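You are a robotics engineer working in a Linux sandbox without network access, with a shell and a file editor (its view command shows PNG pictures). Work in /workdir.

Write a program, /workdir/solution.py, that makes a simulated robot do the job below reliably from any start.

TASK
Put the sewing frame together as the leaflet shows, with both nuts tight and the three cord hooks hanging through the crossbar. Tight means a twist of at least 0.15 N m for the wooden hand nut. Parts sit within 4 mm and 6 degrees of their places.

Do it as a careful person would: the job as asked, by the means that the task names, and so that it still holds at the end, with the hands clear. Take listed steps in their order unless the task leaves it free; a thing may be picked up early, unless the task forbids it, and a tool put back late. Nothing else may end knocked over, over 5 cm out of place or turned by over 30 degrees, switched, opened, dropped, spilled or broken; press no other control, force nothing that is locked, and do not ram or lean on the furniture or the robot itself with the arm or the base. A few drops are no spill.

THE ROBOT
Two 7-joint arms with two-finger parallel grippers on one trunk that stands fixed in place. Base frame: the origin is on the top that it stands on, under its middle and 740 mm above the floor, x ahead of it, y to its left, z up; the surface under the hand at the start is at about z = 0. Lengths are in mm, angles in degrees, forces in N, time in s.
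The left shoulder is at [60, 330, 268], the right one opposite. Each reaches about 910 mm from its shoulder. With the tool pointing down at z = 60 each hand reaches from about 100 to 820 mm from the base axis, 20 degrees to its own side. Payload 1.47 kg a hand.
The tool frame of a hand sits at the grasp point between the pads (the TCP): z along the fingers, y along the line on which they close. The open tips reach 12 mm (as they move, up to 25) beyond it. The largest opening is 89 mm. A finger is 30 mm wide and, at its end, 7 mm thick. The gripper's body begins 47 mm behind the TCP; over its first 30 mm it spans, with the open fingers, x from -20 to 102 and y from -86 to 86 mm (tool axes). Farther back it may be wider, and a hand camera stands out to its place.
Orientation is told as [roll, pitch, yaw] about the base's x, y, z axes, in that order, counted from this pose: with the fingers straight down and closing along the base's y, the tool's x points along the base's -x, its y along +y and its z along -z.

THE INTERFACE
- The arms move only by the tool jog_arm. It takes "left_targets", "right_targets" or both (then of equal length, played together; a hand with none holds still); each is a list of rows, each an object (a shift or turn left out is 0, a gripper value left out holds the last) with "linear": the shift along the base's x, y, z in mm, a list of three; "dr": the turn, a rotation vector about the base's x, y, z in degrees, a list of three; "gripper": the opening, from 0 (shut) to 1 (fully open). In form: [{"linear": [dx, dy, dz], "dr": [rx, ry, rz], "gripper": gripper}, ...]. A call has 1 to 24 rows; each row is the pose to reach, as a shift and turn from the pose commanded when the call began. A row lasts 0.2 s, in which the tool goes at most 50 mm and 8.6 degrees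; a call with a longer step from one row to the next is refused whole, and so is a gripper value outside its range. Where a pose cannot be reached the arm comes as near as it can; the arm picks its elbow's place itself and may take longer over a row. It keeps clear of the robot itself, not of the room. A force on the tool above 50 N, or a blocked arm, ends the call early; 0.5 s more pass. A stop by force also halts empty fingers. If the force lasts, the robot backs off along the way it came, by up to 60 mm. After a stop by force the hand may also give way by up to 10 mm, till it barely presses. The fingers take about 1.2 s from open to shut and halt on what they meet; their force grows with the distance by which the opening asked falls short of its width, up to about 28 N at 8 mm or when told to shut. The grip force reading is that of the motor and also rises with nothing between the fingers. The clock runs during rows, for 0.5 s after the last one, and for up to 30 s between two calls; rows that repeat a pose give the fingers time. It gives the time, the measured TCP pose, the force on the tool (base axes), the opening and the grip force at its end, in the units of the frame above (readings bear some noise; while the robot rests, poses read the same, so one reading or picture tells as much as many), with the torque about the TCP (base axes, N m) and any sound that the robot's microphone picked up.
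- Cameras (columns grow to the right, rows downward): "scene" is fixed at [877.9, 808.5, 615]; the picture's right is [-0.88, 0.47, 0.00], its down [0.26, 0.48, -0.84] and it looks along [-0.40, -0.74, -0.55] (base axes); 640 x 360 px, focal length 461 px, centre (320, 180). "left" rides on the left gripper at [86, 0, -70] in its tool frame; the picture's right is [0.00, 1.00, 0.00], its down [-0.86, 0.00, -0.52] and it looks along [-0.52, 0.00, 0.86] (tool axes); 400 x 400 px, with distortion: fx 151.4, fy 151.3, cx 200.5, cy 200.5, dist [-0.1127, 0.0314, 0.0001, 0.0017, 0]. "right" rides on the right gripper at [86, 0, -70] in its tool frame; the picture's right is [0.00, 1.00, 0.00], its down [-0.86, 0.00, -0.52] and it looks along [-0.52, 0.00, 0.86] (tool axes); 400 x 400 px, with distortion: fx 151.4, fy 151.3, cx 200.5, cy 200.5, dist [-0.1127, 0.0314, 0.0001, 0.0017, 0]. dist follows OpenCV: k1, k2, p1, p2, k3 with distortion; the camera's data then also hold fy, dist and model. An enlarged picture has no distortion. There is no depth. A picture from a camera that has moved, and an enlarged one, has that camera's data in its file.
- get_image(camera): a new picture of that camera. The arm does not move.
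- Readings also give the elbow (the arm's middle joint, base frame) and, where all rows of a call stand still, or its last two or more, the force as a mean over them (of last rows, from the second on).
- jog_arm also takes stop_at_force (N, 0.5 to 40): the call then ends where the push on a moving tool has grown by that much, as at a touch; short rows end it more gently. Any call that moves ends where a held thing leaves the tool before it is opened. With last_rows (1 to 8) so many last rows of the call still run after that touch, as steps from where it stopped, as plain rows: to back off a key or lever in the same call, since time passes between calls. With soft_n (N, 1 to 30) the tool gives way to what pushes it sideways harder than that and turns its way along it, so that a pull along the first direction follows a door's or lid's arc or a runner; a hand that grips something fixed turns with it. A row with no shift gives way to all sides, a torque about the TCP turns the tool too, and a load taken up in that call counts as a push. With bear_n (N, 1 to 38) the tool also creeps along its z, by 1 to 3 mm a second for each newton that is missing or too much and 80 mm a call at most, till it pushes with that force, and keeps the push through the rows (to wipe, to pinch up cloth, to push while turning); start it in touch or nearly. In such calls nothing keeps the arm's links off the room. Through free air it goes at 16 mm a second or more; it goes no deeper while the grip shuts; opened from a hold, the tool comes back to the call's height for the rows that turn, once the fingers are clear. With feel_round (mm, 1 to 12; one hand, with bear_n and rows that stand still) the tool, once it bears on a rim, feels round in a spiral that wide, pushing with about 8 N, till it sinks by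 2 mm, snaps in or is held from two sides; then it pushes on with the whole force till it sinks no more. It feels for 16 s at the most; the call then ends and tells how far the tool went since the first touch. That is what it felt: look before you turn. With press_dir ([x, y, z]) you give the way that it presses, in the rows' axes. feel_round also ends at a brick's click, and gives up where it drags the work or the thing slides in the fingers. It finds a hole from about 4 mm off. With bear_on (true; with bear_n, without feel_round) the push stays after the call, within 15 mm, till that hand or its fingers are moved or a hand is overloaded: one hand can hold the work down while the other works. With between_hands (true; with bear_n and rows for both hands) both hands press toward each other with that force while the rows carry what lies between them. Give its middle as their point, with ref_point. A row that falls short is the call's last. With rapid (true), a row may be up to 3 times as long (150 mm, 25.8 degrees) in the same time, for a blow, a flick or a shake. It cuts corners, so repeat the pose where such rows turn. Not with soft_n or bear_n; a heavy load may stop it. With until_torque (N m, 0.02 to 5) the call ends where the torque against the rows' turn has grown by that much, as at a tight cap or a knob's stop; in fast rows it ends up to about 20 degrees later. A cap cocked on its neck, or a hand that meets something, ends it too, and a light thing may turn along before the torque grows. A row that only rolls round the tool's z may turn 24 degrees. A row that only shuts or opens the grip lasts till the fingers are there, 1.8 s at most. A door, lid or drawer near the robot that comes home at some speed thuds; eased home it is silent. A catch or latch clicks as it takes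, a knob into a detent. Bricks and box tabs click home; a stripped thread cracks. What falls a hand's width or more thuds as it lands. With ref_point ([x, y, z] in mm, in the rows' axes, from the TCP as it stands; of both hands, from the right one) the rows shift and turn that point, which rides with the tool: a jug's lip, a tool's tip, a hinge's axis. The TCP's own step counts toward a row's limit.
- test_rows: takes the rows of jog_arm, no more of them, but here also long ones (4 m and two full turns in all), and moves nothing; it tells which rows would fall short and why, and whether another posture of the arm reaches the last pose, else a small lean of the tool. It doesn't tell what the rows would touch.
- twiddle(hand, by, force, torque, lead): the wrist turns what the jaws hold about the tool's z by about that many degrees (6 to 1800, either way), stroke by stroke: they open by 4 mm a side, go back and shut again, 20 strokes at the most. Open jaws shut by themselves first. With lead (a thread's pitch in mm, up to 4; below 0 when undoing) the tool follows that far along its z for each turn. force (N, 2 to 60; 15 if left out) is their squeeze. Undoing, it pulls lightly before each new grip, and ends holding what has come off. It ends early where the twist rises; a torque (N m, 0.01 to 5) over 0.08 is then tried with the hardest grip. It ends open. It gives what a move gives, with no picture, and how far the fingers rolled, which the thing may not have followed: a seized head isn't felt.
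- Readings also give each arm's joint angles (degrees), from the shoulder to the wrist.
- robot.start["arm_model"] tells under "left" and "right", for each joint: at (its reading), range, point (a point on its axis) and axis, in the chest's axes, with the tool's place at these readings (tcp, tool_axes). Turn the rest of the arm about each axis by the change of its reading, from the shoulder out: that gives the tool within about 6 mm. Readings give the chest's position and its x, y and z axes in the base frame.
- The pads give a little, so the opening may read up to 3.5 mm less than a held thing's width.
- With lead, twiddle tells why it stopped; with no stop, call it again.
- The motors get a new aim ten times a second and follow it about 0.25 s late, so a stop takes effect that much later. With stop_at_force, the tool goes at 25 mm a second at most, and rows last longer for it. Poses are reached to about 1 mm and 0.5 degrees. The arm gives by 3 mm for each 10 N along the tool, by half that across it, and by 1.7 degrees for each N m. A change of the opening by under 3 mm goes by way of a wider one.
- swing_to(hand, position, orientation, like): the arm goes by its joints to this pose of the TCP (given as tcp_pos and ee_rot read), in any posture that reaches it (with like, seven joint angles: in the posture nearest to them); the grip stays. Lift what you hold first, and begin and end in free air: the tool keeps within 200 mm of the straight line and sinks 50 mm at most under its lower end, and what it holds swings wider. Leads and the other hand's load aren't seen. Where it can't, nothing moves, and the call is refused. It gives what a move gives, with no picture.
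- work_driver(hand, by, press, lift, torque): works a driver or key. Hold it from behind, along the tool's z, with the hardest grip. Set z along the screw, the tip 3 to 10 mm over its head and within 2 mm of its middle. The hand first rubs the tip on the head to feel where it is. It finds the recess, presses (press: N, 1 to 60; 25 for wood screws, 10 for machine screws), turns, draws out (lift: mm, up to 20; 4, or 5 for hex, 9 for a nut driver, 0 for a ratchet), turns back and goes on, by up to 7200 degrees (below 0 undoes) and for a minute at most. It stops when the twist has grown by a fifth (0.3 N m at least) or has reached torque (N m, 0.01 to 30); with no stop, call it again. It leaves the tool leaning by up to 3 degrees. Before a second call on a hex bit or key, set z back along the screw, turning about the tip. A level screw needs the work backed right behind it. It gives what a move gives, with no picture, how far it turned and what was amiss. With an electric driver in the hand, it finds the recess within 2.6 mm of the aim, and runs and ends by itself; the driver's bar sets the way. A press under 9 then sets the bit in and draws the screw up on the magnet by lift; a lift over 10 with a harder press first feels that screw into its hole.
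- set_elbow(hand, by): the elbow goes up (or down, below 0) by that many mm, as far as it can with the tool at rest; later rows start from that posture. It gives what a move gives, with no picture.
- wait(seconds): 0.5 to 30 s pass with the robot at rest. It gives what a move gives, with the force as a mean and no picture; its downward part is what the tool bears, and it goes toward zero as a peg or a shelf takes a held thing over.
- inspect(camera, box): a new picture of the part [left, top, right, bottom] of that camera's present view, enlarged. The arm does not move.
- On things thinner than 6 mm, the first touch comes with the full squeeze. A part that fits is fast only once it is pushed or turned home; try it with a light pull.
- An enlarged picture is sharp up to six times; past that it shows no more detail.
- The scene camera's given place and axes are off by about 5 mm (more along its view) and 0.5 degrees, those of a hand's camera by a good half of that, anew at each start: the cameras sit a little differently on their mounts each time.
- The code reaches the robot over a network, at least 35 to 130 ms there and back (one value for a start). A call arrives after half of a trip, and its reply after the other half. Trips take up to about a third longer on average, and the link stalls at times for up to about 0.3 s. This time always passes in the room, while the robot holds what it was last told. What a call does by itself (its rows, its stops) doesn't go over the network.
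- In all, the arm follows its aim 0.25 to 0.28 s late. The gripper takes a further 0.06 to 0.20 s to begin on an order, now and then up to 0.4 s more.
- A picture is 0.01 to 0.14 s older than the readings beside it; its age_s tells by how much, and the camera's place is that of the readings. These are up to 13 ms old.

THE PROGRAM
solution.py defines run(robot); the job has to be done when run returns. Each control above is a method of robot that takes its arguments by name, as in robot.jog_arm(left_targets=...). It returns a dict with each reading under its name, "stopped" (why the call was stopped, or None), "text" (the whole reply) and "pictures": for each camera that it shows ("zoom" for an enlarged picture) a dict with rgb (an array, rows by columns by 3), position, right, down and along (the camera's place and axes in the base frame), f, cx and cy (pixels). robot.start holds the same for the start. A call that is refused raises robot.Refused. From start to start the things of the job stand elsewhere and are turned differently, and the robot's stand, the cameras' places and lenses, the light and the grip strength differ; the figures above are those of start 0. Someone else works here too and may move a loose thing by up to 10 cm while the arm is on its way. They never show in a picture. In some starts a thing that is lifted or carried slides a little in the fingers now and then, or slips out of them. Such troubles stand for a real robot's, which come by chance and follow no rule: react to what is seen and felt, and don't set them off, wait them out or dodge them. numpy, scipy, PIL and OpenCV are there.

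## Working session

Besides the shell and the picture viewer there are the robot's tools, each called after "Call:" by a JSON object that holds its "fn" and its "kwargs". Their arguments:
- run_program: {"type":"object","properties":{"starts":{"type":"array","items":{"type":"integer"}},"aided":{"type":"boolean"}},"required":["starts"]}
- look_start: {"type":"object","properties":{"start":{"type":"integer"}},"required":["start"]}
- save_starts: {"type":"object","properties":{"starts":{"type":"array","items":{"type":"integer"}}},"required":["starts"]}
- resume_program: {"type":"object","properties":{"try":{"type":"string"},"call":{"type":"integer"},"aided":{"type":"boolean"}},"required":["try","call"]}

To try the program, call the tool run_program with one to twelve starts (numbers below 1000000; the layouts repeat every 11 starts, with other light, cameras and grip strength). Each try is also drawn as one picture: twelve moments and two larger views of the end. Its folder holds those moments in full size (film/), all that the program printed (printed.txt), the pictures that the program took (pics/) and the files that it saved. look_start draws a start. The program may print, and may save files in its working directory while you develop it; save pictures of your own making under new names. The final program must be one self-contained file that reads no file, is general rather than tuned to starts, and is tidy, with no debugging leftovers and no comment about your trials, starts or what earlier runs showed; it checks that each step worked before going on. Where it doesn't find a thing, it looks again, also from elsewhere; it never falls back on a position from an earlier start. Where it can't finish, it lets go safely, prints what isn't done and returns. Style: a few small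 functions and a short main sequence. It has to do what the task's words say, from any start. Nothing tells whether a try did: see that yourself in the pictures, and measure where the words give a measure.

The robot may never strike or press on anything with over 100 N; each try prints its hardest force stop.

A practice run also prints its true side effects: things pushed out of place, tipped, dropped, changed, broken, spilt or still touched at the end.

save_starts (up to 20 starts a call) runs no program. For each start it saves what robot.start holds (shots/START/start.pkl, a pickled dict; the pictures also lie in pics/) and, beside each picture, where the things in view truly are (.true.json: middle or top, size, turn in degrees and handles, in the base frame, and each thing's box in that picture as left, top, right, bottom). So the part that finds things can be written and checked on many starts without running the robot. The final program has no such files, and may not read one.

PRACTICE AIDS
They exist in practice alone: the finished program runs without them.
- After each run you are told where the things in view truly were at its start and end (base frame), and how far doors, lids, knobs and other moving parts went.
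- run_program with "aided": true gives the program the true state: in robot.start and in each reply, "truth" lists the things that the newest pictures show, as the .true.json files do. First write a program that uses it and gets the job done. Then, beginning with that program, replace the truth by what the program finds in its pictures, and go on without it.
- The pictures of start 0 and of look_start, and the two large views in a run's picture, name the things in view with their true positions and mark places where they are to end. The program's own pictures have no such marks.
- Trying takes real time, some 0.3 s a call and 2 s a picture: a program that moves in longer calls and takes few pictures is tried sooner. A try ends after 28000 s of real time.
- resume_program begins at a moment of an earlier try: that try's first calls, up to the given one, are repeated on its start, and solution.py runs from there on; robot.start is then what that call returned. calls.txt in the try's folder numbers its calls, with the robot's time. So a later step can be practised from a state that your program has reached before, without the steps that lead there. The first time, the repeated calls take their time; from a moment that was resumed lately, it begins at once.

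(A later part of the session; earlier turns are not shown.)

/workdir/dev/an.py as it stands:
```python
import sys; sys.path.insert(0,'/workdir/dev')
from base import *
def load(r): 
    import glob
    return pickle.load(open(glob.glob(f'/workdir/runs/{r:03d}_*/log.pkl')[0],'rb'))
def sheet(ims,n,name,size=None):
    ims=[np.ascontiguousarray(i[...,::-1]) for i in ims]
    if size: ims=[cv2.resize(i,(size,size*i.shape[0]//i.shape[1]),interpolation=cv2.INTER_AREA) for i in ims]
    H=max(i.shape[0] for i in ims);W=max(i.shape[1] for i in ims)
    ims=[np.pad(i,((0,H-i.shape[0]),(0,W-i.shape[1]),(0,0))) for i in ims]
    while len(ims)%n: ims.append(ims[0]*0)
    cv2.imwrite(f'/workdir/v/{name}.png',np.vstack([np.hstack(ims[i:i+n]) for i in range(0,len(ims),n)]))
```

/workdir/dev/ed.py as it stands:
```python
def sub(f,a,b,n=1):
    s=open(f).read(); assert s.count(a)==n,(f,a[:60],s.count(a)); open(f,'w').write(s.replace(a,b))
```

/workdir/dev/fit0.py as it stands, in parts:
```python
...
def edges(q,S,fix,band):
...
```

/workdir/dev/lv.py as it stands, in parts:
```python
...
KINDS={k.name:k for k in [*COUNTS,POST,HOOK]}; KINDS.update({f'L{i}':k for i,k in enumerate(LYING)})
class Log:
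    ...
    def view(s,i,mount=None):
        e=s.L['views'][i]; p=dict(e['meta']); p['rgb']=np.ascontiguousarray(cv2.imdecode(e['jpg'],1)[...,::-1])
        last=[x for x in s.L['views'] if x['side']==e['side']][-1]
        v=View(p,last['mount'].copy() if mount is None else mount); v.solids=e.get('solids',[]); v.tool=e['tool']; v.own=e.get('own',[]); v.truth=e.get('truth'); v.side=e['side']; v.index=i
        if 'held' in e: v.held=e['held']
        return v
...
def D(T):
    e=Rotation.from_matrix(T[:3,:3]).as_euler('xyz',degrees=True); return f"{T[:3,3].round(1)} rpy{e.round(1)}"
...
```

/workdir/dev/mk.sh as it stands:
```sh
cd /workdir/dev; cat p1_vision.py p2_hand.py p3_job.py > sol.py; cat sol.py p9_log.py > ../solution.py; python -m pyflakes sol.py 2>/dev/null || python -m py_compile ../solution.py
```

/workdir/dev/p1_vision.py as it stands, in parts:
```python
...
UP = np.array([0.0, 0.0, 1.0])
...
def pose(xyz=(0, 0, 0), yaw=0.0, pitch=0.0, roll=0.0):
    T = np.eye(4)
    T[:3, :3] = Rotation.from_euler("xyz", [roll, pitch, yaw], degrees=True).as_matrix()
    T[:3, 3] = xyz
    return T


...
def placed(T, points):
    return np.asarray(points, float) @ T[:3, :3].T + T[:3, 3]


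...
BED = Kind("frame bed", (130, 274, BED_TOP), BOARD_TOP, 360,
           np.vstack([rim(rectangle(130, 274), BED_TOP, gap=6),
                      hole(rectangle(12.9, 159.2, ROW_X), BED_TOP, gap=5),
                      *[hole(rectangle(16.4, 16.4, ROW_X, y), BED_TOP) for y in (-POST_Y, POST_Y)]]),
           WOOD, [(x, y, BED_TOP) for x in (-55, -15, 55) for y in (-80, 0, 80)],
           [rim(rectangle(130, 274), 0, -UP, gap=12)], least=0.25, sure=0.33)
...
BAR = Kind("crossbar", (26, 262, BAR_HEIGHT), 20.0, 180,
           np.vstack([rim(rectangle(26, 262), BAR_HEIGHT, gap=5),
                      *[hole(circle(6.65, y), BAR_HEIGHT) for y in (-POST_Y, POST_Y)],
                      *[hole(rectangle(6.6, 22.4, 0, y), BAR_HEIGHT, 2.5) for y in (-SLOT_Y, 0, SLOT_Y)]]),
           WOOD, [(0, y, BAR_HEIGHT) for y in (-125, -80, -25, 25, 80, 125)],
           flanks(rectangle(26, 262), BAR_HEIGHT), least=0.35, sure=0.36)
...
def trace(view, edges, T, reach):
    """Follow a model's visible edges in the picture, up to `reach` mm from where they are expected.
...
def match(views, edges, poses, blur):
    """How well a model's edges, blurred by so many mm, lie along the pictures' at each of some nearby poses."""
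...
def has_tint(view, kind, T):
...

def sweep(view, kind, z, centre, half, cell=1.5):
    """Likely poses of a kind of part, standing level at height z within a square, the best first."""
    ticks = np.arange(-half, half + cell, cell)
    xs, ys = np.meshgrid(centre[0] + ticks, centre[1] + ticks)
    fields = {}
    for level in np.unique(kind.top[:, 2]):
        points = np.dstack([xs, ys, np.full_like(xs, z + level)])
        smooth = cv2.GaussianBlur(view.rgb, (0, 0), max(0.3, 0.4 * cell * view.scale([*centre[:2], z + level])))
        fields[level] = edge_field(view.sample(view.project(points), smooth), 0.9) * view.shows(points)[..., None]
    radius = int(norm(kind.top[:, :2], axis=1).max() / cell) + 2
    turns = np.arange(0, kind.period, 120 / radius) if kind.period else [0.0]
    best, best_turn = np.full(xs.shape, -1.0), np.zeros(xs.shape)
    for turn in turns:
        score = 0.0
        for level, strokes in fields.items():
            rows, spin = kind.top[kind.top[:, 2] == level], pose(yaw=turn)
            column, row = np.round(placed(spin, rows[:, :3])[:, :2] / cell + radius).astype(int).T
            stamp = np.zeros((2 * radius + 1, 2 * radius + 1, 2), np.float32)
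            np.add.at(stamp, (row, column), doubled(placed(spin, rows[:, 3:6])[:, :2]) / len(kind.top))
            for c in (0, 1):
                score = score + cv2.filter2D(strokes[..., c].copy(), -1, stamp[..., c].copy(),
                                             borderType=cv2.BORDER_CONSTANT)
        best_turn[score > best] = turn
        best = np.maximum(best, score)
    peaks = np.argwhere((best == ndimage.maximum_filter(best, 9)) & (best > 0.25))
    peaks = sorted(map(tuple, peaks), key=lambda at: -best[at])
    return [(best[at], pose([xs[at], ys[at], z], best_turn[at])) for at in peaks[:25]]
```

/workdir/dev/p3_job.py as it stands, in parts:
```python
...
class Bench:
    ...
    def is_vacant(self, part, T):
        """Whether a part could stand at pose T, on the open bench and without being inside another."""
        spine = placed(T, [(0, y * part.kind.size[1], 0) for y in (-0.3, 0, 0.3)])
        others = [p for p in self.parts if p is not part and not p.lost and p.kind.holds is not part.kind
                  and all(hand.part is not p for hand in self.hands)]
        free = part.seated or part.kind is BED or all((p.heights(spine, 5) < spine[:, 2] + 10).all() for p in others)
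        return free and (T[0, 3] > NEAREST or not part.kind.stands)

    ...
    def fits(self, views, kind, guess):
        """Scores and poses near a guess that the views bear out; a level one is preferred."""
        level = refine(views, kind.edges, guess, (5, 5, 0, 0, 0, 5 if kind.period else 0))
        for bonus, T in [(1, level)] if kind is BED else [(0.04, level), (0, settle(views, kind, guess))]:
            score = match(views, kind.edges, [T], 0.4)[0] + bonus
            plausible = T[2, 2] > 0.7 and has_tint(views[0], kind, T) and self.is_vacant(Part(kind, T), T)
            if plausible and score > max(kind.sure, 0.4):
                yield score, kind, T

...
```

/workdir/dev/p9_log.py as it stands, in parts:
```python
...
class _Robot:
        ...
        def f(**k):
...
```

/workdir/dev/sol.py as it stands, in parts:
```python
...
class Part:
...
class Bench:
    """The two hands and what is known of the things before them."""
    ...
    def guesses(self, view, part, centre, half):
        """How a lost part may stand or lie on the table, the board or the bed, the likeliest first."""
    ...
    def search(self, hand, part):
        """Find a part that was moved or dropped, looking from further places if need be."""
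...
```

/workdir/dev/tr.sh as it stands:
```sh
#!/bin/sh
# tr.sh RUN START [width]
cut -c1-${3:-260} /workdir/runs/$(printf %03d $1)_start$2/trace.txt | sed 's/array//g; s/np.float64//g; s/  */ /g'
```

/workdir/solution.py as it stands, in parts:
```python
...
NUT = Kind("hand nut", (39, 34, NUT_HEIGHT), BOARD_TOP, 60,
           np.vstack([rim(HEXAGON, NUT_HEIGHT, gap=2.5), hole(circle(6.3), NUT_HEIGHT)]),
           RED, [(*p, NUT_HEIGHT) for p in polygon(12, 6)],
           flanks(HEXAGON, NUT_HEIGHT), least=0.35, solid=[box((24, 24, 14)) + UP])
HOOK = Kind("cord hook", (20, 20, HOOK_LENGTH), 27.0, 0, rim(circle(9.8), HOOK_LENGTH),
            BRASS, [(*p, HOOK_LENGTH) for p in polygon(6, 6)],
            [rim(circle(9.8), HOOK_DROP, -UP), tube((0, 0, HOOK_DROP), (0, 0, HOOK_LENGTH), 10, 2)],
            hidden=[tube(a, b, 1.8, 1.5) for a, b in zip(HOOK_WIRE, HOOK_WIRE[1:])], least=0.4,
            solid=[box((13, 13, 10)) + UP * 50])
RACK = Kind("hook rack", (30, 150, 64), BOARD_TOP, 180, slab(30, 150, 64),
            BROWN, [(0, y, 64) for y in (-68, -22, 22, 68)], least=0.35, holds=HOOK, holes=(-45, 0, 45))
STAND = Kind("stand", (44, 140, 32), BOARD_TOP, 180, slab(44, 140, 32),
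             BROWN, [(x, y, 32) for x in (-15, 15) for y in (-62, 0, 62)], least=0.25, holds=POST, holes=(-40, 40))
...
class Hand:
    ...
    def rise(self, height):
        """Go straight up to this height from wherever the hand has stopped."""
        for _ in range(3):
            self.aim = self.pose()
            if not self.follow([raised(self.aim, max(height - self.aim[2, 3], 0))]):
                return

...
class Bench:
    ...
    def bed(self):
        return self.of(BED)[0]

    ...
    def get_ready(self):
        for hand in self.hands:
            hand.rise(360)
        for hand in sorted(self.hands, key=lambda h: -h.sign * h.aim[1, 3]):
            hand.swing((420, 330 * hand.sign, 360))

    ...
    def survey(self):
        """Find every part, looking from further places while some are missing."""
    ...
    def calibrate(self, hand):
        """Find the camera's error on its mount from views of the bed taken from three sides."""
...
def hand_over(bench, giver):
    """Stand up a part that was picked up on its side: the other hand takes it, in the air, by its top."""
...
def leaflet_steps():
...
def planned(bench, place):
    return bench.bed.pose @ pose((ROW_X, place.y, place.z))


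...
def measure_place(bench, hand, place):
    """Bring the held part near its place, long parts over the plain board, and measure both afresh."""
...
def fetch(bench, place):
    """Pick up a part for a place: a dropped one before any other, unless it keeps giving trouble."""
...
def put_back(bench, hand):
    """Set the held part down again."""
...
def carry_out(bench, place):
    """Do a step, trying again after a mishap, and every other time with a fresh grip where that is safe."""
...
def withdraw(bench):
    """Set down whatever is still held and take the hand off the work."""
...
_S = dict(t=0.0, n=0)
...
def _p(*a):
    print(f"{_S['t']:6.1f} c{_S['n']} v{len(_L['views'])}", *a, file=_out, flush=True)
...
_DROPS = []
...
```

```bash
cd /workdir/dev; cat > t33.py <<'E'
from lv import *
import re
def ends(kind): return kind.edges[abs(kind.edges[:,1])>kind.size[1]/2-1]
for d in sorted(glob.glob('/workdir/runs/0[23]*_start*')):
    m=re.search(r'(\d+)_start(\d+)',d)
    try: txt=open(d+'/trace.txt').read()
    except Exception: continue
    pins=[l for l in txt.splitlines() if ' PIN ' in l]
    if not any('True fence' in l or 'True crossbar' in l for l in pins): continue
    L=Log(int(m[1]),int(m[2])); fits=[f for f in L.fits if f[0]=='pin']
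    for l,(t,k,T,vs) in zip(pins,fits):
        if 'True fence' in l or 'True crossbar' in l:
            kind=KINDS[k]; views=[L.view(j) for j in vs[:3]]; e=ends(kind)
            print(m[1],m[2],k,D(T),'all',round(match(views,kind.edges,[T],.4)[0],2),'ends',[round(match(views,e[s*e[:,1]>0],[T],.4)[0],2) for s in (1,-1)], round(match(views,e,[T],.4)[0],2))
L=Log(30,72)
b=Bench.__new__(Bench); b.hands=[]; bed=[T for t,k,T,vs in L.fits if k=='frame bed'][-1]; b.parts=[Part(BED,bed)]
for i in (68,73,78,87):
    v=L.view(i); part=Part(BAR,pose((533,27,243)),lost=True)
    g=b.guesses(v,part,np.array([533,27,12.]),200)
    views=[L.view(j) for j in (i+1,i+2,i+3)]
    others=b.guesses(views[1],part,placed(g[0].pose,UP*14),161)
    fits=[f for e in [g[0],*others[:5]] for f in b.fits(views,e.kind,e.pose)]
    print(i)
    for s,k,T in sorted(fits,key=lambda f:-f[0])[:6]:
        e=ends(k); print('   ',round(s,2),'L'*bool(k.stands),D(T),[round(match(views,e[s*e[:,1]>0],[T],.4)[0],2) for s in (1,-1)], round(match(views,e,[T],.4)[0],2))
E
OMP_NUM_THREADS=1 timeout 570 python t33.py
```

```text
021 1 L0 [557.7 161.7  12. ] rpy[0.  0.  0.7] all 0.8 ends [np.float64(0.6), np.float64(0.6)] 0.6
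021 11 fence strip [438.5 212.9  48. ] rpy[ 0.  0. -1.] all 0.7 ends [np.float64(0.62), np.float64(0.59)] 0.6
021 7 fence strip [453.   37.1  48. ] rpy[ 0.  0. -0.] all 0.67 ends [np.float64(0.67), np.float64(0.73)] 0.7
021 9 fence strip [499.5 266.4  12. ] rpy[0.  0.  8.4] all 0.86 ends [np.float64(0.76), np.float64(0.71)] 0.73
021 9 L0 [512.4 252.8  12. ] rpy[0.  0.  7.5] all 0.81 ends [np.float64(0.72), np.float64(0.53)] 0.61
022 2 L0 [528.  273.3  12. ] rpy[ 0.   0.  -0.3] all 0.83 ends [np.float64(0.69), np.float64(0.62)] 0.66
022 6 crossbar [531.9  27.8  20. ] rpy[  0.    0.  179.3] all 0.92 ends [np.float64(0.74), np.float64(0.83)] 0.78
027 1 crossbar [514.8 -73.7  18. ] rpy[ -0.   25.9 179.9] all 0.82 ends [np.float64(0.74), np.float64(0.78)] 0.76
027 3 fence strip [518.4 242.   12. ] rpy[0.  0.  3.7] all 0.81 ends [np.float64(0.65), np.float64(0.63)] 0.64
027 3 fence strip [579.9 249.4  12. ] rpy[0.  0.  9.8] all 0.79 ends [np.float64(0.72), np.float64(0.66)] 0.69
027 8 fence strip [536.5 172.7  12. ] rpy[ 0.   0.  -0.5] all 0.82 ends [np.float64(0.72), np.float64(0.58)] 0.65
029 59 crossbar [570.3  26.   16. ] rpy[ 0.1 15.2 -0. ] all 0.93 ends [np.float64(0.89), np.float64(0.73)] 0.81
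030 58 L0 [549.  271.1  12. ] rpy[  0.    0.  178.7] all 0.84 ends [np.float64(0.78), np.float64(0.59)] 0.67
030 72 fence strip [538.8 272.2  12. ] rpy[ 0.  0. -0.] all 0.82 ends [np.float64(0.62), np.float64(0.71)] 0.67
030 72 crossbar [524.6  27.4  10.5] rpy[-3.2 25.9  0.5] all 0.44 ends [np.float64(0.21), np.float64(-0.03)] 0.09
030 72 crossbar [528.4  28.    6.2] rpy[ 2.   5.8 -0.4] all 0.45 ends [np.float64(0.2), np.float64(0.29)] 0.25
030 72 crossbar [532.1  20.3  12. ] rpy[0. 0. 1.] all 0.4 ends [np.float64(-0.16), np.float64(0.0)] -0.16
030 72 crossbar [543.4  31.9   2.8] rpy[-13.9 -58.7  12.2] all 0.46 ends [np.float64(0.13), np.float64(0.09)] 0.11
030 75 fence strip [510.5 270.6  12. ] rpy[ 0.   0.  -0.8] all 0.85 ends [np.float64(0.76), np.float64(0.71)] 0.73
030 78 crossbar [536.6 -73.5  20. ] rpy[0. 0. 1.] all 0.9 ends [np.float64(0.67), np.float64(0.73)] 0.7
68
    0.67 L [611.  -17.5   8.9] rpy[   2.3  -12.6 -179.5] [np.float64(0.18), np.float64(-0.04)] 0.03
    0.64 L [611.4   4.8  10.6] rpy[-0.7 22.5  0.2] [np.float64(-0.03), np.float64(0.37)] 0.11
    0.62 L [610.8  50.8   9.6] rpy[-0.2 22.6  0.2] [np.float64(0.11), np.float64(0.08)] 0.1
    0.44  [519.9  29.3   1.2] rpy[-2.  16.4  1. ] [np.float64(0.17), np.float64(-0.01)] 0.08
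73
    0.82 L [534.4  28.4  20. ] rpy[0.  6.2 0.4] [np.float64(0.36), np.float64(0.73)] 0.64
    0.82 L [534.4  28.4  20. ] rpy[-0.   6.2  0.4] [np.float64(0.35), np.float64(0.73)] 0.63
    0.82 L [534.4  28.4  20. ] rpy[-0.   6.1  0.4] [np.float64(0.35), np.float64(0.73)] 0.63
    0.82 L [534.4  28.4  20. ] rpy[-0.   6.1  0.4] [np.float64(0.35), np.float64(0.73)] 0.64
    0.82 L [534.4  28.4  20. ] rpy[-0.   6.1  0.4] [np.float64(0.35), np.float64(0.73)] 0.64
    0.8 L [537.   28.5  20. ] rpy[0.  0.  0.4] [np.float64(0.47), np.float64(0.64)] 0.62
78
    0.82 L [456.2 -28.7  48. ] rpy[   0.     0.  -179.9] [np.float64(0.0), np.float64(0.0)] 0.0
    0.69 L [526.6  26.1  -0.1] rpy[ 6.9 29.   0.2] [np.float64(-0.02), np.float64(0.19)] 0.09
    0.67 L [610.8  20.   11.8] rpy[-0.9 21.1  0.1] [np.float64(0.16), np.float64(0.16)] 0.16
    0.65 L [610.8  17.6  11.7] rpy[-1.  21.   0.1] [np.float64(0.14), np.float64(0.13)] 0.14
87
    0.84 L [537.   28.1  20. ] rpy[0.  0.  0.4] [np.float64(0.76), np.float64(0.73)] 0.74
    0.79 L [536.5  28.1  20.1] rpy[-0.2  1.7  0.5] [np.float64(0.76), np.float64(0.76)] 0.76
    0.65 L [609.3  23.7   2.1] rpy[   4.   -12.2 -179.5] [np.float64(0.13), np.float64(0.14)] 0.13
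    0.55 L [613.5 -18.   10.6] rpy[ -0.6 -11.6 178.7] [np.float64(0.11), np.float64(0.01)] 0.05
    0.43  [516.   25.4  -5.4] rpy[ 0.5 12.4  0.1] [np.float64(-0.09), np.float64(-0.06)] -0.08
```

```bash
cd /workdir/dev; python - <<'E'
from ed import sub
sub('p1_vision.py','''def sweep(view, kind''','''def has_ends(views, kind, T):
    """Whether the ends of a strip or bar show, since any long edge may pass for its sides."""
    ends = kind.edges[abs(kind.edges[:, 1]) > kind.size[1] / 2 - 1]
    return kind.period != 180 or match(views, ends, [T], 0.4)[0] > 0.35


def sweep(view, kind''')
sub('p3_job.py','''            plausible = T[2, 2] > 0.7 and has_tint(views[0], kind, T) and self.is_vacant(Part(kind, T), T)
            if plausible and score > max(kind.sure, 0.4):''','''            plausible = T[2, 2] > 0.7 and has_tint(views[0], kind, T) and has_ends(views, kind, T)
            if plausible and score > max(kind.sure, 0.4) and self.is_vacant(Part(kind, T), T):''')
E
sh tr.sh 30 72 200 | grep -nE "mount|====|TROUBLE|SEARCH|sight . (hook|stand|hand nut|cord|crossbar)|held thing" | head -70; ls /workdir/runs/030_start72; head -5 /workdir/runs/030_start72/calls.txt
```

```text
2: 12.7 c12 v6 sight r crossbar 20 [539.3 31.3 20. ] 0.0
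3: 12.7 c13 v7 sight l hook rack 20 [351.1 273.2 12. ] 0.2
4: 12.7 c14 v8 sight l cord hook 10 [350.9 229. 27. ] 0.2
5: 12.7 c15 v9 sight l cord hook 10 [350.8 272.9 27. ] 0.2
6: 12.7 c16 v10 sight l cord hook 10 [350.6 317.1 27. ] 0.2
7: 12.7 c17 v11 sight r stand 20 [ 388.6 -216. 12. ] -0.1
13: 12.7 c23 v17 sight l hand nut 20 [448.7 234.2 12. ] 1.6
14: 12.7 c24 v18 sight l hand nut 20 [448.7 312. 12. ] 0.2
16: 86.2 c34 v23 mount right [1.49, 0.56, 3.06, 0.11, 0.14, 0.08] [398.4 25.8 12. ] rpy[0. 0. 0.1]
18: 112.9 c46 v28 mount left [-0.42, 0.34, -8.51, 0.13, 0.19, 0.12] [397.8 25.9 12. ] rpy[0. 0. 0.1]
19: 112.9 c46 v28 ==== fence strip 0
22: 127.8 c55 v30 . jog l [] [505.8, 221.9, 120.5] F [-1.0, -3.0, -0.1] stopped in row 7 (left hand): the held thing left the tool; the commanded pose is now the measured one 
23: 129.4 c56 v30 TROUBLE the fence strip slipped out of the fingers
24: 130.7 c57 v30 ==== fence strip 0
25: 130.7 c57 v30 SEARCH fence strip [505.6 221.6 84.1] rpy[-0.1 0. -0.3]
37: 203.5 c90 v40 ==== upright 112.0
48: 253.7 c118 v47 ==== upright -112.0
59: 299.6 c148 v54 ==== collar 112.0
68: 333.1 c171 v60 ==== collar -112.0
77: 367.6 c195 v66 ==== crossbar 0
78: 377.5 c199 v67 sight l crossbar 15 [537.9 26.5 20. ] 0.1
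79: 381.1 c201 v68 sight l crossbar 10 [538. 26.5 20. ] 0.1
80: 387.9 c204 v68 . jog l [] [533.8, 27.2, 268.0] F [-1.3, -1.2, 3.3] stopped in row 9 (left hand): the held thing left the tool; the commanded pose is now the measured one 
81: 389.4 c205 v68 TROUBLE the crossbar slipped out of the fingers
82: 390.6 c206 v68 ==== crossbar 0
83: 390.6 c206 v68 SEARCH crossbar [533.8 26.8 243.3] rpy[-0.4 -0.5 0. ]
86: 424.9 c216 v73 SEARCH crossbar [524.6 27.4 10.5] rpy[-3.2 25.9 0.5]
89: 461.0 c226 v78 SEARCH crossbar [528.4 28. 6.2] rpy[ 2. 5.8 -0.4]
93: 521.8 c244 v87 SEARCH crossbar [532.1 20.3 12. ] rpy[0. 0. 1.]
95: 542.5 c252 v91 TROUBLE the crossbar cannot be made out
96: 555.5 c253 v91 ==== crossbar 0
97: 555.5 c253 v91 TROUBLE there is no room to grip the crossbar
98: 556.5 c254 v91 ==== crossbar 0
99: 556.5 c254 v91 TROUBLE there is no room to grip the crossbar
100: 557.4 c255 v91 ==== crossbar 0
101: 557.4 c255 v91 TROUBLE there is no room to grip the crossbar
102: 558.6 c256 v91 ==== crossbar 0
103: 558.6 c256 v91 TROUBLE there is no room to grip the crossbar
104: 559.8 c257 v91 ==== crossbar 0
105: 559.8 c257 v91 TROUBLE there is no room to grip the crossbar
106: 559.8 c257 v91 TROUBLE the crossbar could not be put in its place
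calls.txt
film
film.png
log.pkl
pics
printed.txt
solution.py
trace.txt
1 1.5 s jog_arm
2 3.2 s jog_arm
3 7.3 s swing_to
4 10.7 s swing_to
5 11.7 s jog_arm
```

```bash
cd /workdir/dev; cat > p8_b.py <<'E'

def _run(robot):
    pics = {}
    for s in ('left', 'right'): pics.update(robot.get_image(camera=s)['pictures'])
    r = robot.wait(seconds=0.5); robot.start = dict(r, pictures=pics)
    bench, places = Bench(robot), leaflet_steps()
    l, rr = bench.hands
    l.mount[:] = [-0.42, 0.34, -8.51, 0.13, 0.19, 0.12]; rr.mount[:] = [1.49, 0.56, 3.06, 0.11, 0.14, 0.08]
    bench.parts = [Part(BED, pose((397.8, 25.9, 12), 0.1)), Part(RACK, pose((351.1, 273.2, 12), .2)), Part(STAND, pose((388.6, -216, 12))),
        *[Part(HOOK, pose((350.8, y, 27), .2)) for y in (229, 272.9, 317.1)], Part(NUT, pose((448.7, 234.2, 12), 1.6)), Part(NUT, pose((448.7, 312, 12)))]
    for p in places[:5]: bench.parts.append(Part(p.kind, planned(bench, p), True))
    bench.parts.append(Part(BAR, pose((533.8, 26.8, 243.3)), lost=True, home=pose((538, 26.5, 20))))
    bench.active = l
    try:
        for place in places[5:7]: carry_out(bench, place)
    except Trouble as t: print('giving up', t)
    withdraw(bench)
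E
sh mk.sh; cat p8_b.py >> ../solution.py; sed -n 200,208p /workdir/runs/030_start72/calls.txt
```

```text
200 381.1 s jog_arm
201 381.1 s inspect
202 384.2 s jog_arm
203 385.6 s jog_arm
204 387.9 s jog_arm
205 389.4 s jog_arm
206 390.6 s jog_arm
207 394.3 s jog_arm
208 394.4 s inspect
```

Call:
{"fn": "resume_program", "kwargs": {"try": "030_start72", "call": 206, "aided": true}}

```text
start 72: the program crashed; ended at 391 s after 0 calls; force stops 0; side effects: none; picture: runs/031_start72/film.png
truly, at the start (base frame, mm): upright middle [388.0, -258.0, 121.0], turned 90.0 degrees; upright middle [388.0, -178.0, 121.0], turned 90.0 degrees; collar middle [513.0, -258.0, 18.0], turned 90.0 degrees; collar middle [513.0, -178.0, 18.0], turned 90.0 degrees; crossbar middle [538.0, 27.0, 27.0], turned 90.0 degrees; cord hook middle [353.0, 227.0, 57.0], turned 90.0 degrees; cord hook middle [353.0, 272.0, 57.0], turned 90.0 degrees; cord hook middle [353.0, 317.0, 57.0], turned 90.0 degrees; fence strip middle [538.0, 272.0, 23.0], turned 90.0 degrees; wooden hand nut middle [453.0, 232.0, 20.0], turned 90.0 degrees; wooden hand nut middle [453.0, 312.0, 20.0], turned 90.0 degrees; frame bed middle [398.0, 27.0, 30.0], turned 90.0 degrees; leaflet middle [168.0, 15.0, 133.0], turned 93.0 degrees; green work board middle [448.0, 27.0, 38.0], turned 90.0 degrees
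truly, at the end (base frame, mm): upright middle [433.0, -85.0, 125.0], turned 90.0 degrees; upright middle [433.0, 139.0, 125.0], turned 90.0 degrees; collar middle [434.0, -84.0, 189.0], turned 90.0 degrees; collar middle [434.0, 139.0, 189.0], turned 91.0 degrees; crossbar middle [537.0, 29.0, 33.0], turned 90.0 degrees; cord hook middle [353.0, 227.0, 57.0], turned 90.0 degrees; cord hook middle [353.0, 272.0, 57.0], turned 90.0 degrees; cord hook middle [353.0, 317.0, 57.0], turned 90.0 degrees; fence strip middle [433.0, 28.0, 50.0], turned 90.0 degrees; wooden hand nut middle [453.0, 232.0, 20.0], turned 90.0 degrees; wooden hand nut middle [453.0, 312.0, 20.0], turned 90.0 degrees; frame bed middle [398.0, 27.0, 30.0], turned 90.0 degrees; green work board middle [448.0, 27.0, 38.0], turned 90.0 degrees; leaflet middle [168.0, 15.0, 133.0], turned 93.0 degrees
Traceback (most recent call last):
  File "solution.py", line 1500, in run
    t0 = _time.process_time(); _S['rng'] = np.random.default_rng(int(robot.start['pictures']['scene']['rgb'].sum()))
                                                                     ~~~~~~~~~~~~~~~~~~~~~~~^^^^^^^^^
KeyError: 'scene'
```

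```bash
cd /workdir/dev; python - <<'E'
from ed import sub
sub('p9_log.py',"int(robot.start['pictures']['scene']['rgb'].sum())","int(sum(p['rgb'].sum() for p in robot.start.get('pictures', {}).values()))")
E
sh mk.sh; cat p8_b.py >> ../solution.py
```

```text
(no output)
```

Call:
{"fn": "resume_program", "kwargs": {"try": "030_start72", "call": 206, "aided": true}}

```text
start 72: the program ran to its end; ended at 717 s after 109 calls; force stops 0; side effects: none; picture: runs/032_start72/film.png
truly, at the start (base frame, mm): upright middle [388.0, -258.0, 121.0], turned 90.0 degrees; upright middle [388.0, -178.0, 121.0], turned 90.0 degrees; collar middle [513.0, -258.0, 18.0], turned 90.0 degrees; collar middle [513.0, -178.0, 18.0], turned 90.0 degrees; crossbar middle [538.0, 27.0, 27.0], turned 90.0 degrees; cord hook middle [353.0, 227.0, 57.0], turned 90.0 degrees; cord hook middle [353.0, 272.0, 57.0], turned 90.0 degrees; cord hook middle [353.0, 317.0, 57.0], turned 90.0 degrees; fence strip middle [538.0, 272.0, 23.0], turned 90.0 degrees; wooden hand nut middle [453.0, 232.0, 20.0], turned 90.0 degrees; wooden hand nut middle [453.0, 312.0, 20.0], turned 90.0 degrees; frame bed middle [398.0, 27.0, 30.0], turned 90.0 degrees; leaflet middle [168.0, 15.0, 133.0], turned 93.0 degrees; green work board middle [448.0, 27.0, 38.0], turned 90.0 degrees
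truly, at the end (base frame, mm): upright middle [433.0, -85.0, 125.0], turned 89.0 degrees; upright middle [433.0, 139.0, 125.0], turned 90.0 degrees; collar middle [433.0, -85.0, 188.0], turned 88.0 degrees; collar middle [433.0, 140.0, 189.0], turned 90.0 degrees; crossbar middle [433.0, 26.0, 201.0], turned -90.0 degrees; cord hook middle [353.0, 227.0, 57.0], turned 90.0 degrees; cord hook middle [353.0, 272.0, 57.0], turned 90.0 degrees; cord hook middle [353.0, 317.0, 57.0], turned 90.0 degrees; fence strip middle [433.0, 28.0, 50.0], turned 90.0 degrees; wooden hand nut middle [433.0, -85.0, 216.0], turned 139.0 degrees; wooden hand nut middle [453.0, 312.0, 20.0], turned 90.0 degrees; blue paste cloth middle [268.0, 670.0, 27.0]
end 716.7
```

```bash
cd /workdir/dev; sh tr.sh 32 72 220
```

```text
 391.7 c3 v0 . wai r [0.5] [389.8, -399.4, 339.0] F [0.1, 0.6, 0.7] T [0.01, -0.01, -0.02] w 51.9 None 
 391.7 c3 v0 ==== crossbar 0
 391.7 c3 v0 SEARCH crossbar [533.8 26.8 243.3] rpy[0. 0. 0.]
 418.7 c11 v4 PIN True crossbar L [537. 28. 20.] rpy[0. 0. 0.4] -> L [531.9 28.3 19.9] rpy[-0.1 11.6 0.4] TRUE-est [2.5 0.7 0.4] yaw 0.0 tilt 90
 440.4 c13 v5 sight l crossbar 15 [537. 28.4 19.9] 0.3
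 443.8 c15 v6 sight l crossbar 10 [536.9 27.9 19.9] 0.4
 449.4 c18 v6 CLOSE True left crossbar w 14.2 F [0.1, 0.2, 0.7] [ 0.2 0.1 -0.5 0. 0.2 0.1]
 460.5 c24 v8 MEET left -180 refined by [ 0.4 -0.2 0.1 0.1 0.1 0.2] TRUE-est [-0.3 1.2 0.1] yaw -90.0 tilt 45
 468.1 c28 v8 CLOSE True right crossbar w 25.9 F [-1.1, 1.7, 2.5] [ 0.5 -0.6 0.9 -0. 0.1 0. ]
 480.0 c33 v9 sight r frame bed 8 [398.5 25.6 12. ] 0.1
 480.0 c34 v10 grasp crossbar 0.73 moved [-0.1 1.3 2.9 0. 0.2 -0.2] w 25.9 yaw -179.5 TRUE-est [0.2 0.6 1.5] yaw -180.0 tilt 1
 494.6 c42 v10 . jog r [5] [433.1, 0.3, 221.3] F [0.3, -0.4, 1.2] 
 494.6 c42 v10 lowered True -1.4 [ 0. -0.] from [-0.1 -0.3]
 500.6 c46 v11 seat crossbar -0.4 [-0.4 -0.4 -0.4 0.1 -0.4 -0.4] TRUE-est [-0.1 0.8 -0.1] yaw -180.0 tilt 0
 500.6 c46 v11 ==== hand nut -112.0
 510.5 c50 v12 sight l hand nut 15 [453. 231.5 12. ] 0.5
 517.2 c53 v13 sight l hand nut 10 [452.9 230.7 12. ] -0.2
 530.4 c62 v14 sight l frame bed 8 [397.4 25.5 12. ] 0.1
 530.4 c63 v15 grasp hand nut 0.74 moved [-1.2 -0.1 1.7 0. -0. -0. ] w 33.6 yaw 60.1 TRUE-est [1.8 0.7 1.1] yaw 61.0 tilt 0
 530.4 c64 v16 tip -112.0 lean [ 0. 0.5 -0. ]
 545.0 c74 v16 . jog l [5] [432.6, -85.0, 246.1] F [0.6, 0.4, 1.3] 
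 545.0 c74 v16 lowered True -1.2 [-0.9 -0.3] from [-0.5 -0.2]
 695.8 c99 v16 . twi l [180, 1.75, 0.05] [431.8, -83.8, 236.3] F [-0.3, 0.7, 0.4] T [0.01, 0.03, -0.02] w 51.4 the twist at the wrist rose to the torque asked for {'fingers rolled': 135.0, 'strokes': 3}
 706.6 c103 v16 . jog l [0.13] [432.6, -85.0, 237.1] F [-0.2, -0.2, -0.2] stopped in row 3 (left hand): the torque grew by the amount asked; the commanded pose is now the measured one 
 710.5 c107 v17 seat hand nut -0.8 [-0.1 0.1 -0.8 -0.2 -0.5 48.4] TRUE-est [0.5 0.9 0.3] yaw 49.0 tilt 0
 716.7 c109 v17 end cpu 39.126481871
```

View /workdir/runs/032_start72/film.png

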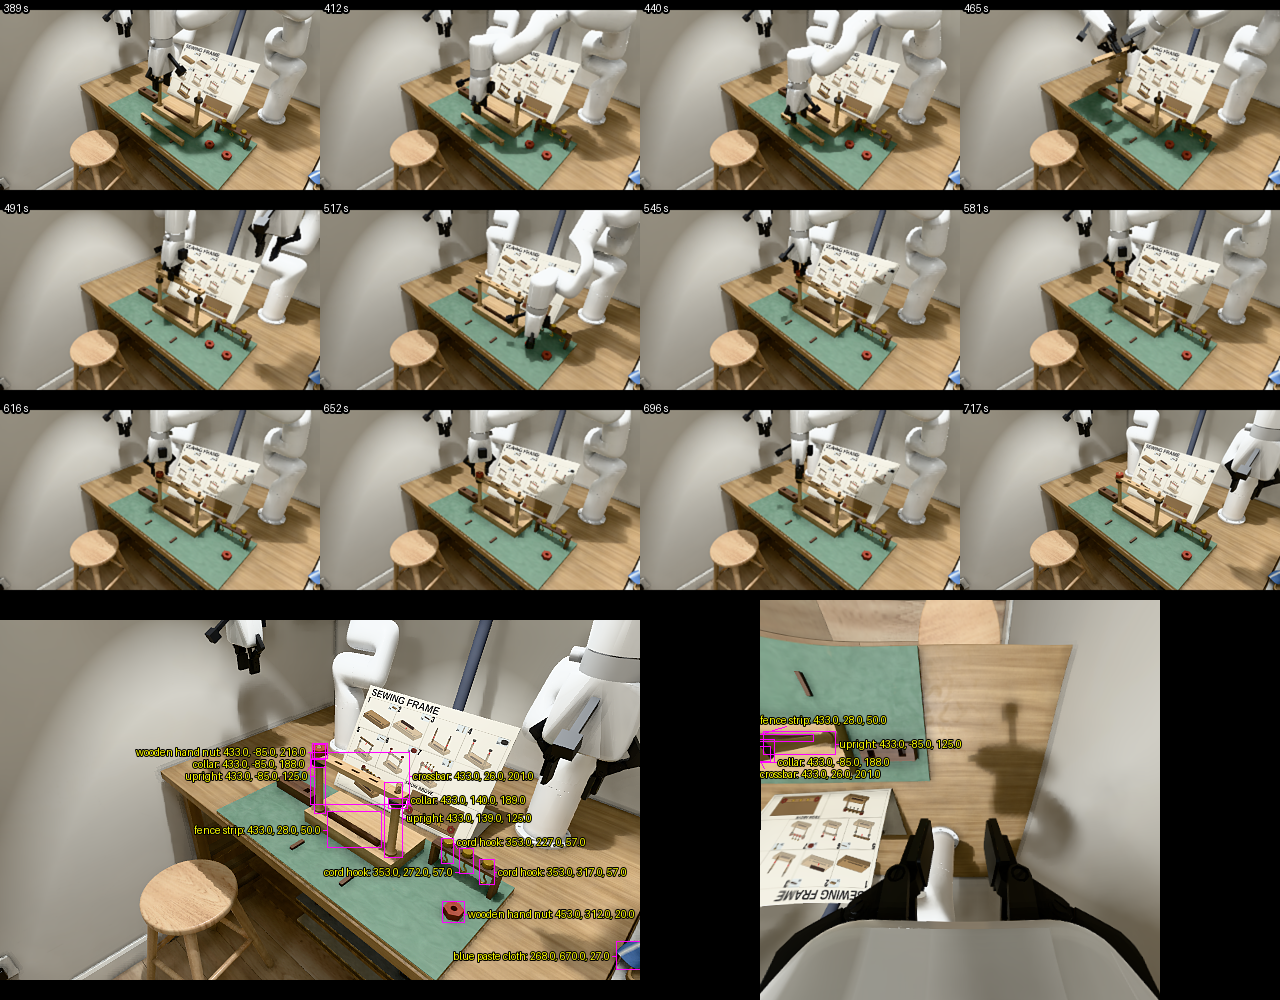

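```bash
cd /workdir/dev; cat > p8_c.py <<'E'

def _run(robot):
    bench, places = Bench(robot), leaflet_steps()
    bench.get_ready(); bench.survey()
    for hand in bench.hands[::-1]: bench.calibrate(hand)
    place = places[5]
    for k in range(3):
        _DROPS[:] = [['crossbar', int(_S['rng'].integers(4, 11)), 'rows']]
        _p('==== round', k, _DROPS)
        for attempt in range(4):
            try:
                if attempt: bench.active.rise(min(bench.active.aim[2, 3] + 30, 300))
                if not bench.active.part: fetch(bench, place)
                if bench.active.part.kind.stands: hand_over(bench, bench.active)
                measure_place(bench, bench.active, place)
                break
            except Trouble as t: pass
        else:
            print('LABFAIL', k); break
        bench.active.part.home = bench.bed.pose @ pose((140, 0, 8))
        put_back(bench, bench.active)
    withdraw(bench)
E
sh mk.sh; cat p8_c.py >> ../solution.py
```

```text
(no output)
```

Call:
{"fn": "run_program", "kwargs": {"starts": [0,1,2,3,4,5], "aided": true}}

```text
start 0: the program ran to its end; ended at 358 s after 157 calls; force stops 0; side effects: sewing bar was dropped, not set down; picture: runs/033_start0/film.png
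truly, at the start (base frame, mm): upright middle [388.0, -158.0, 121.0], turned 90.0 degrees; upright middle [388.0, -78.0, 121.0], turned 90.0 degrees; collar middle [513.0, -158.0, 18.0], turned 90.0 degrees; collar middle [513.0, -78.0, 18.0], turned 90.0 degrees; crossbar middle [538.0, 127.0, 27.0], turned 90.0 degrees; cord hook middle [353.0, 327.0, 57.0], turned 90.0 degrees; cord hook middle [353.0, 372.0, 57.0], turned 90.0 degrees; cord hook middle [353.0, 417.0, 57.0], turned 90.0 degrees; fence strip middle [538.0, 372.0, 23.0], turned 90.0 degrees; wooden hand nut middle [453.0, 332.0, 20.0], turned 90.0 degrees; wooden hand nut middle [453.0, 412.0, 20.0], turned 90.0 degrees; frame bed middle [398.0, 127.0, 30.0], turned 90.0 degrees; green work board middle [448.0, 127.0, 38.0], turned 90.0 degrees; leaflet middle [180.0, 4.0, 133.0], turned 90.0 degrees
truly, at the end (base frame, mm): upright middle [388.0, -158.0, 121.0], turned 90.0 degrees; upright middle [388.0, -78.0, 121.0], turned 90.0 degrees; collar middle [513.0, -158.0, 18.0], turned 90.0 degrees; collar middle [513.0, -78.0, 18.0], turned 90.0 degrees; crossbar middle [538.0, 125.0, 27.0], turned 90.0 degrees; cord hook middle [353.0, 327.0, 57.0], turned 90.0 degrees; cord hook middle [353.0, 372.0, 57.0], turned 90.0 degrees; cord hook middle [353.0, 417.0, 57.0], turned 90.0 degrees; fence strip middle [538.0, 372.0, 23.0], turned 90.0 degrees; wooden hand nut middle [453.0, 332.0, 20.0], turned 90.0 degrees; wooden hand nut middle [453.0, 412.0, 20.0], turned 90.0 degrees; frame bed middle [398.0, 127.0, 30.0], turned 90.0 degrees; green work board middle [448.0, 127.0, 38.0], turned 90.0 degrees
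end 358.4

start 1: the program ran to its end; ended at 347 s after 141 calls; force stops 0; side effects: sewing bar was dropped, not set down; picture: runs/033_start1/film.png
truly, at the start (base frame, mm): upright middle [388.0, -358.0, 121.0], turned 90.0 degrees; upright middle [388.0, -278.0, 121.0], turned 90.0 degrees; collar middle [513.0, -358.0, 18.0], turned 90.0 degrees; collar middle [513.0, -278.0, 18.0], turned 90.0 degrees; crossbar middle [538.0, -73.0, 27.0], turned 90.0 degrees; cord hook middle [353.0, 127.0, 57.0], turned 90.0 degrees; cord hook middle [353.0, 172.0, 57.0], turned 90.0 degrees; cord hook middle [353.0, 217.0, 57.0], turned 90.0 degrees; fence strip middle [538.0, 172.0, 23.0], turned 90.0 degrees; wooden hand nut middle [453.0, 132.0, 20.0], turned 90.0 degrees; wooden hand nut middle [453.0, 212.0, 20.0], turned 90.0 degrees; frame bed middle [398.0, -73.0, 30.0], turned 90.0 degrees; green work board middle [448.0, -73.0, 38.0], turned 90.0 degrees; leaflet middle [171.0, 26.0, 133.0], turned 90.0 degrees
truly, at the end (base frame, mm): upright middle [388.0, -358.0, 121.0], turned 90.0 degrees; upright middle [388.0, -278.0, 121.0], turned 90.0 degrees; collar middle [513.0, -358.0, 18.0], turned 90.0 degrees; collar middle [513.0, -278.0, 18.0], turned 90.0 degrees; crossbar middle [491.0, -70.0, 19.0], turned 90.0 degrees; cord hook middle [353.0, 127.0, 57.0], turned 90.0 degrees; cord hook middle [353.0, 172.0, 57.0], turned 90.0 degrees; cord hook middle [353.0, 217.0, 57.0], turned 90.0 degrees; fence strip middle [538.0, 172.0, 23.0], turned 90.0 degrees; wooden hand nut middle [453.0, 132.0, 20.0], turned 90.0 degrees; wooden hand nut middle [453.0, 212.0, 20.0], turned 90.0 degrees; blue paste cloth middle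 [267.0, 570.0, 27.0]; rag tray middle [163.0, 582.0, 7.0], turned 90.0 degrees; frame bed middle [398.0, -73.0, 30.0], turned 90.0 degrees
LABFAIL 2
end 346.9

start 2: the program ran to its end; ended at 168 s after 70 calls; force stops 0; side effects: none; picture: runs/033_start2/film.png
truly, at the start (base frame, mm): upright middle [388.0, -258.0, 121.0], turned 90.0 degrees; upright middle [388.0, -178.0, 121.0], turned 90.0 degrees; collar middle [513.0, -258.0, 18.0], turned 90.0 degrees; collar middle [513.0, -178.0, 18.0], turned 90.0 degrees; crossbar middle [538.0, 27.0, 27.0], turned 90.0 degrees; cord hook middle [353.0, 227.0, 57.0], turned 90.0 degrees; cord hook middle [353.0, 272.0, 57.0], turned 90.0 degrees; cord hook middle [353.0, 317.0, 57.0], turned 90.0 degrees; fence strip middle [538.0, 272.0, 23.0], turned 90.0 degrees; wooden hand nut middle [453.0, 232.0, 20.0], turned 90.0 degrees; wooden hand nut middle [453.0, 312.0, 20.0], turned 90.0 degrees; frame bed middle [398.0, 27.0, 30.0], turned 90.0 degrees; leaflet middle [171.0, 10.0, 133.0], turned 87.0 degrees; green work board middle [448.0, 27.0, 38.0], turned 90.0 degrees
truly, at the end (base frame, mm): upright middle [388.0, -258.0, 121.0], turned 90.0 degrees; upright middle [388.0, -178.0, 121.0], turned 90.0 degrees; collar middle [513.0, -258.0, 18.0], turned 90.0 degrees; collar middle [513.0, -178.0, 18.0], turned 90.0 degrees; crossbar middle [474.0, 30.0, 25.0], turned 90.0 degrees; cord hook middle [353.0, 227.0, 57.0], turned 90.0 degrees; cord hook middle [353.0, 272.0, 57.0], turned 90.0 degrees; cord hook middle [353.0, 317.0, 57.0], turned 90.0 degrees; fence strip middle [538.0, 272.0, 23.0], turned 90.0 degrees; wooden hand nut middle [453.0, 232.0, 20.0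], turned 90.0 degrees; wooden hand nut middle [453.0, 312.0, 20.0], turned 90.0 degrees; blue paste cloth middle [267.0, 670.0, 27.0]
LABFAIL 0
end 168.1

start 3: the program ran to its end; ended at 175 s after 69 calls; force stops 0; side effects: none; picture: runs/033_start3/film.png
truly, at the start (base frame, mm): upright middle [388.0, -258.0, 121.0], turned 90.0 degrees; upright middle [388.0, -178.0, 121.0], turned 90.0 degrees; collar middle [513.0, -258.0, 18.0], turned 90.0 degrees; collar middle [513.0, -178.0, 18.0], turned 90.0 degrees; crossbar middle [538.0, 27.0, 27.0], turned 90.0 degrees; cord hook middle [353.0, 227.0, 57.0], turned 90.0 degrees; cord hook middle [353.0, 272.0, 57.0], turned 90.0 degrees; cord hook middle [353.0, 317.0, 57.0], turned 90.0 degrees; fence strip middle [538.0, 272.0, 23.0], turned 90.0 degrees; wooden hand nut middle [453.0, 232.0, 20.0], turned 90.0 degrees; wooden hand nut middle [453.0, 312.0, 20.0], turned 90.0 degrees; frame bed middle [398.0, 27.0, 30.0], turned 90.0 degrees; leaflet middle [175.0, 22.0, 133.0], turned 90.0 degrees; green work board middle [448.0, 27.0, 38.0], turned 90.0 degrees
truly, at the end (base frame, mm): upright middle [388.0, -258.0, 121.0], turned 90.0 degrees; upright middle [388.0, -178.0, 121.0], turned 90.0 degrees; collar middle [513.0, -258.0, 18.0], turned 90.0 degrees; collar middle [513.0, -178.0, 18.0], turned 90.0 degrees; crossbar middle [492.0, 26.0, 19.0], turned 90.0 degrees; cord hook middle [353.0, 227.0, 57.0], turned 90.0 degrees; cord hook middle [353.0, 272.0, 57.0], turned 90.0 degrees; cord hook middle [353.0, 317.0, 57.0], turned 90.0 degrees; fence strip middle [538.0, 272.0, 23.0], turned 90.0 degrees; wooden hand nut middle [453.0, 232.0, 20.0], turned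 90.0 degrees; wooden hand nut middle [453.0, 312.0, 20.0], turned 90.0 degrees; blue paste cloth middle [268.0, 670.0, 27.0]
LABFAIL 0
end 175.0

start 4: the program ran to its end; ended at 341 s after 137 calls; force stops 0; side effects: sewing bar was dropped, not set down; picture: runs/033_start4/film.png
truly, at the start (base frame, mm): upright middle [388.0, -258.0, 121.0], turned 90.0 degrees; upright middle [388.0, -178.0, 121.0], turned 90.0 degrees; collar middle [513.0, -258.0, 18.0], turned 90.0 degrees; collar middle [513.0, -178.0, 18.0], turned 90.0 degrees; crossbar middle [538.0, 27.0, 27.0], turned 90.0 degrees; cord hook middle [353.0, 227.0, 57.0], turned 90.0 degrees; cord hook middle [353.0, 272.0, 57.0], turned 90.0 degrees; cord hook middle [353.0, 317.0, 57.0], turned 90.0 degrees; fence strip middle [538.0, 272.0, 23.0], turned 90.0 degrees; wooden hand nut middle [453.0, 232.0, 20.0], turned 90.0 degrees; wooden hand nut middle [453.0, 312.0, 20.0], turned 90.0 degrees; frame bed middle [398.0, 27.0, 30.0], turned 90.0 degrees; leaflet middle [173.0, 7.0, 133.0], turned 91.0 degrees; green work board middle [448.0, 27.0, 38.0], turned 90.0 degrees
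truly, at the end (base frame, mm): upright middle [388.0, -258.0, 121.0], turned 90.0 degrees; upright middle [388.0, -178.0, 121.0], turned 90.0 degrees; collar middle [513.0, -258.0, 18.0], turned 90.0 degrees; collar middle [513.0, -178.0, 18.0], turned 90.0 degrees; crossbar middle [487.0, 27.0, 19.0], turned 89.0 degrees; cord hook middle [353.0, 227.0, 57.0], turned 90.0 degrees; cord hook middle [353.0, 272.0, 57.0], turned 90.0 degrees; cord hook middle [353.0, 317.0, 57.0], turned 90.0 degrees; fence strip middle [538.0, 272.0, 23.0], turned 90.0 degrees; wooden hand nut middle [453.0, 232.0, 20.0], turned 90.0 degrees; wooden hand nut middle [453.0, 312.0, 20.0], turned 90.0 degrees; blue paste cloth middle [267.0, 670.0, 27.0]
LABFAIL 2
end 341.2

start 5: the program ran to its end; ended at 272 s after 111 calls; force stops 0; side effects: none; picture: runs/033_start5/film.png
truly, at the start (base frame, mm): upright middle [388.0, -358.0, 121.0], turned 90.0 degrees; upright middle [388.0, -278.0, 121.0], turned 90.0 degrees; collar middle [513.0, -358.0, 18.0], turned 90.0 degrees; collar middle [513.0, -278.0, 18.0], turned 90.0 degrees; crossbar middle [538.0, -73.0, 27.0], turned 90.0 degrees; cord hook middle [353.0, 127.0, 57.0], turned 90.0 degrees; cord hook middle [353.0, 172.0, 57.0], turned 90.0 degrees; cord hook middle [353.0, 217.0, 57.0], turned 90.0 degrees; fence strip middle [538.0, 172.0, 23.0], turned 90.0 degrees; wooden hand nut middle [453.0, 132.0, 20.0], turned 90.0 degrees; wooden hand nut middle [453.0, 212.0, 20.0], turned 90.0 degrees; leaflet middle [185.0, 45.0, 133.0], turned 90.0 degrees; frame bed middle [398.0, -73.0, 30.0], turned 90.0 degrees; green work board middle [448.0, -73.0, 38.0], turned 90.0 degrees
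truly, at the end (base frame, mm): upright middle [388.0, -358.0, 121.0], turned 90.0 degrees; upright middle [388.0, -278.0, 121.0], turned 90.0 degrees; collar middle [513.0, -358.0, 18.0], turned 90.0 degrees; collar middle [513.0, -278.0, 18.0], turned 90.0 degrees; crossbar middle [493.0, -73.0, 19.0], turned 90.0 degrees; cord hook middle [353.0, 127.0, 57.0], turned 90.0 degrees; cord hook middle [353.0, 172.0, 57.0], turned 90.0 degrees; cord hook middle [353.0, 217.0, 57.0], turned 90.0 degrees; fence strip middle [538.0, 172.0, 23.0], turned 90.0 degrees; wooden hand nut middle [453.0, 132.0, 20.0], turned 90.0 degrees; wooden hand nut middle [453.0, 212.0, 20.0], turned 90.0 degrees; blue paste cloth middle [267.0, 570.0, 27.0]; rag tray middle [163.0, 582.0, 7.0], turned 90.0 degrees; frame bed middle [398.0, -73.0, 30.0], turned 90.0 degrees
LABFAIL 1
end 271.5
```

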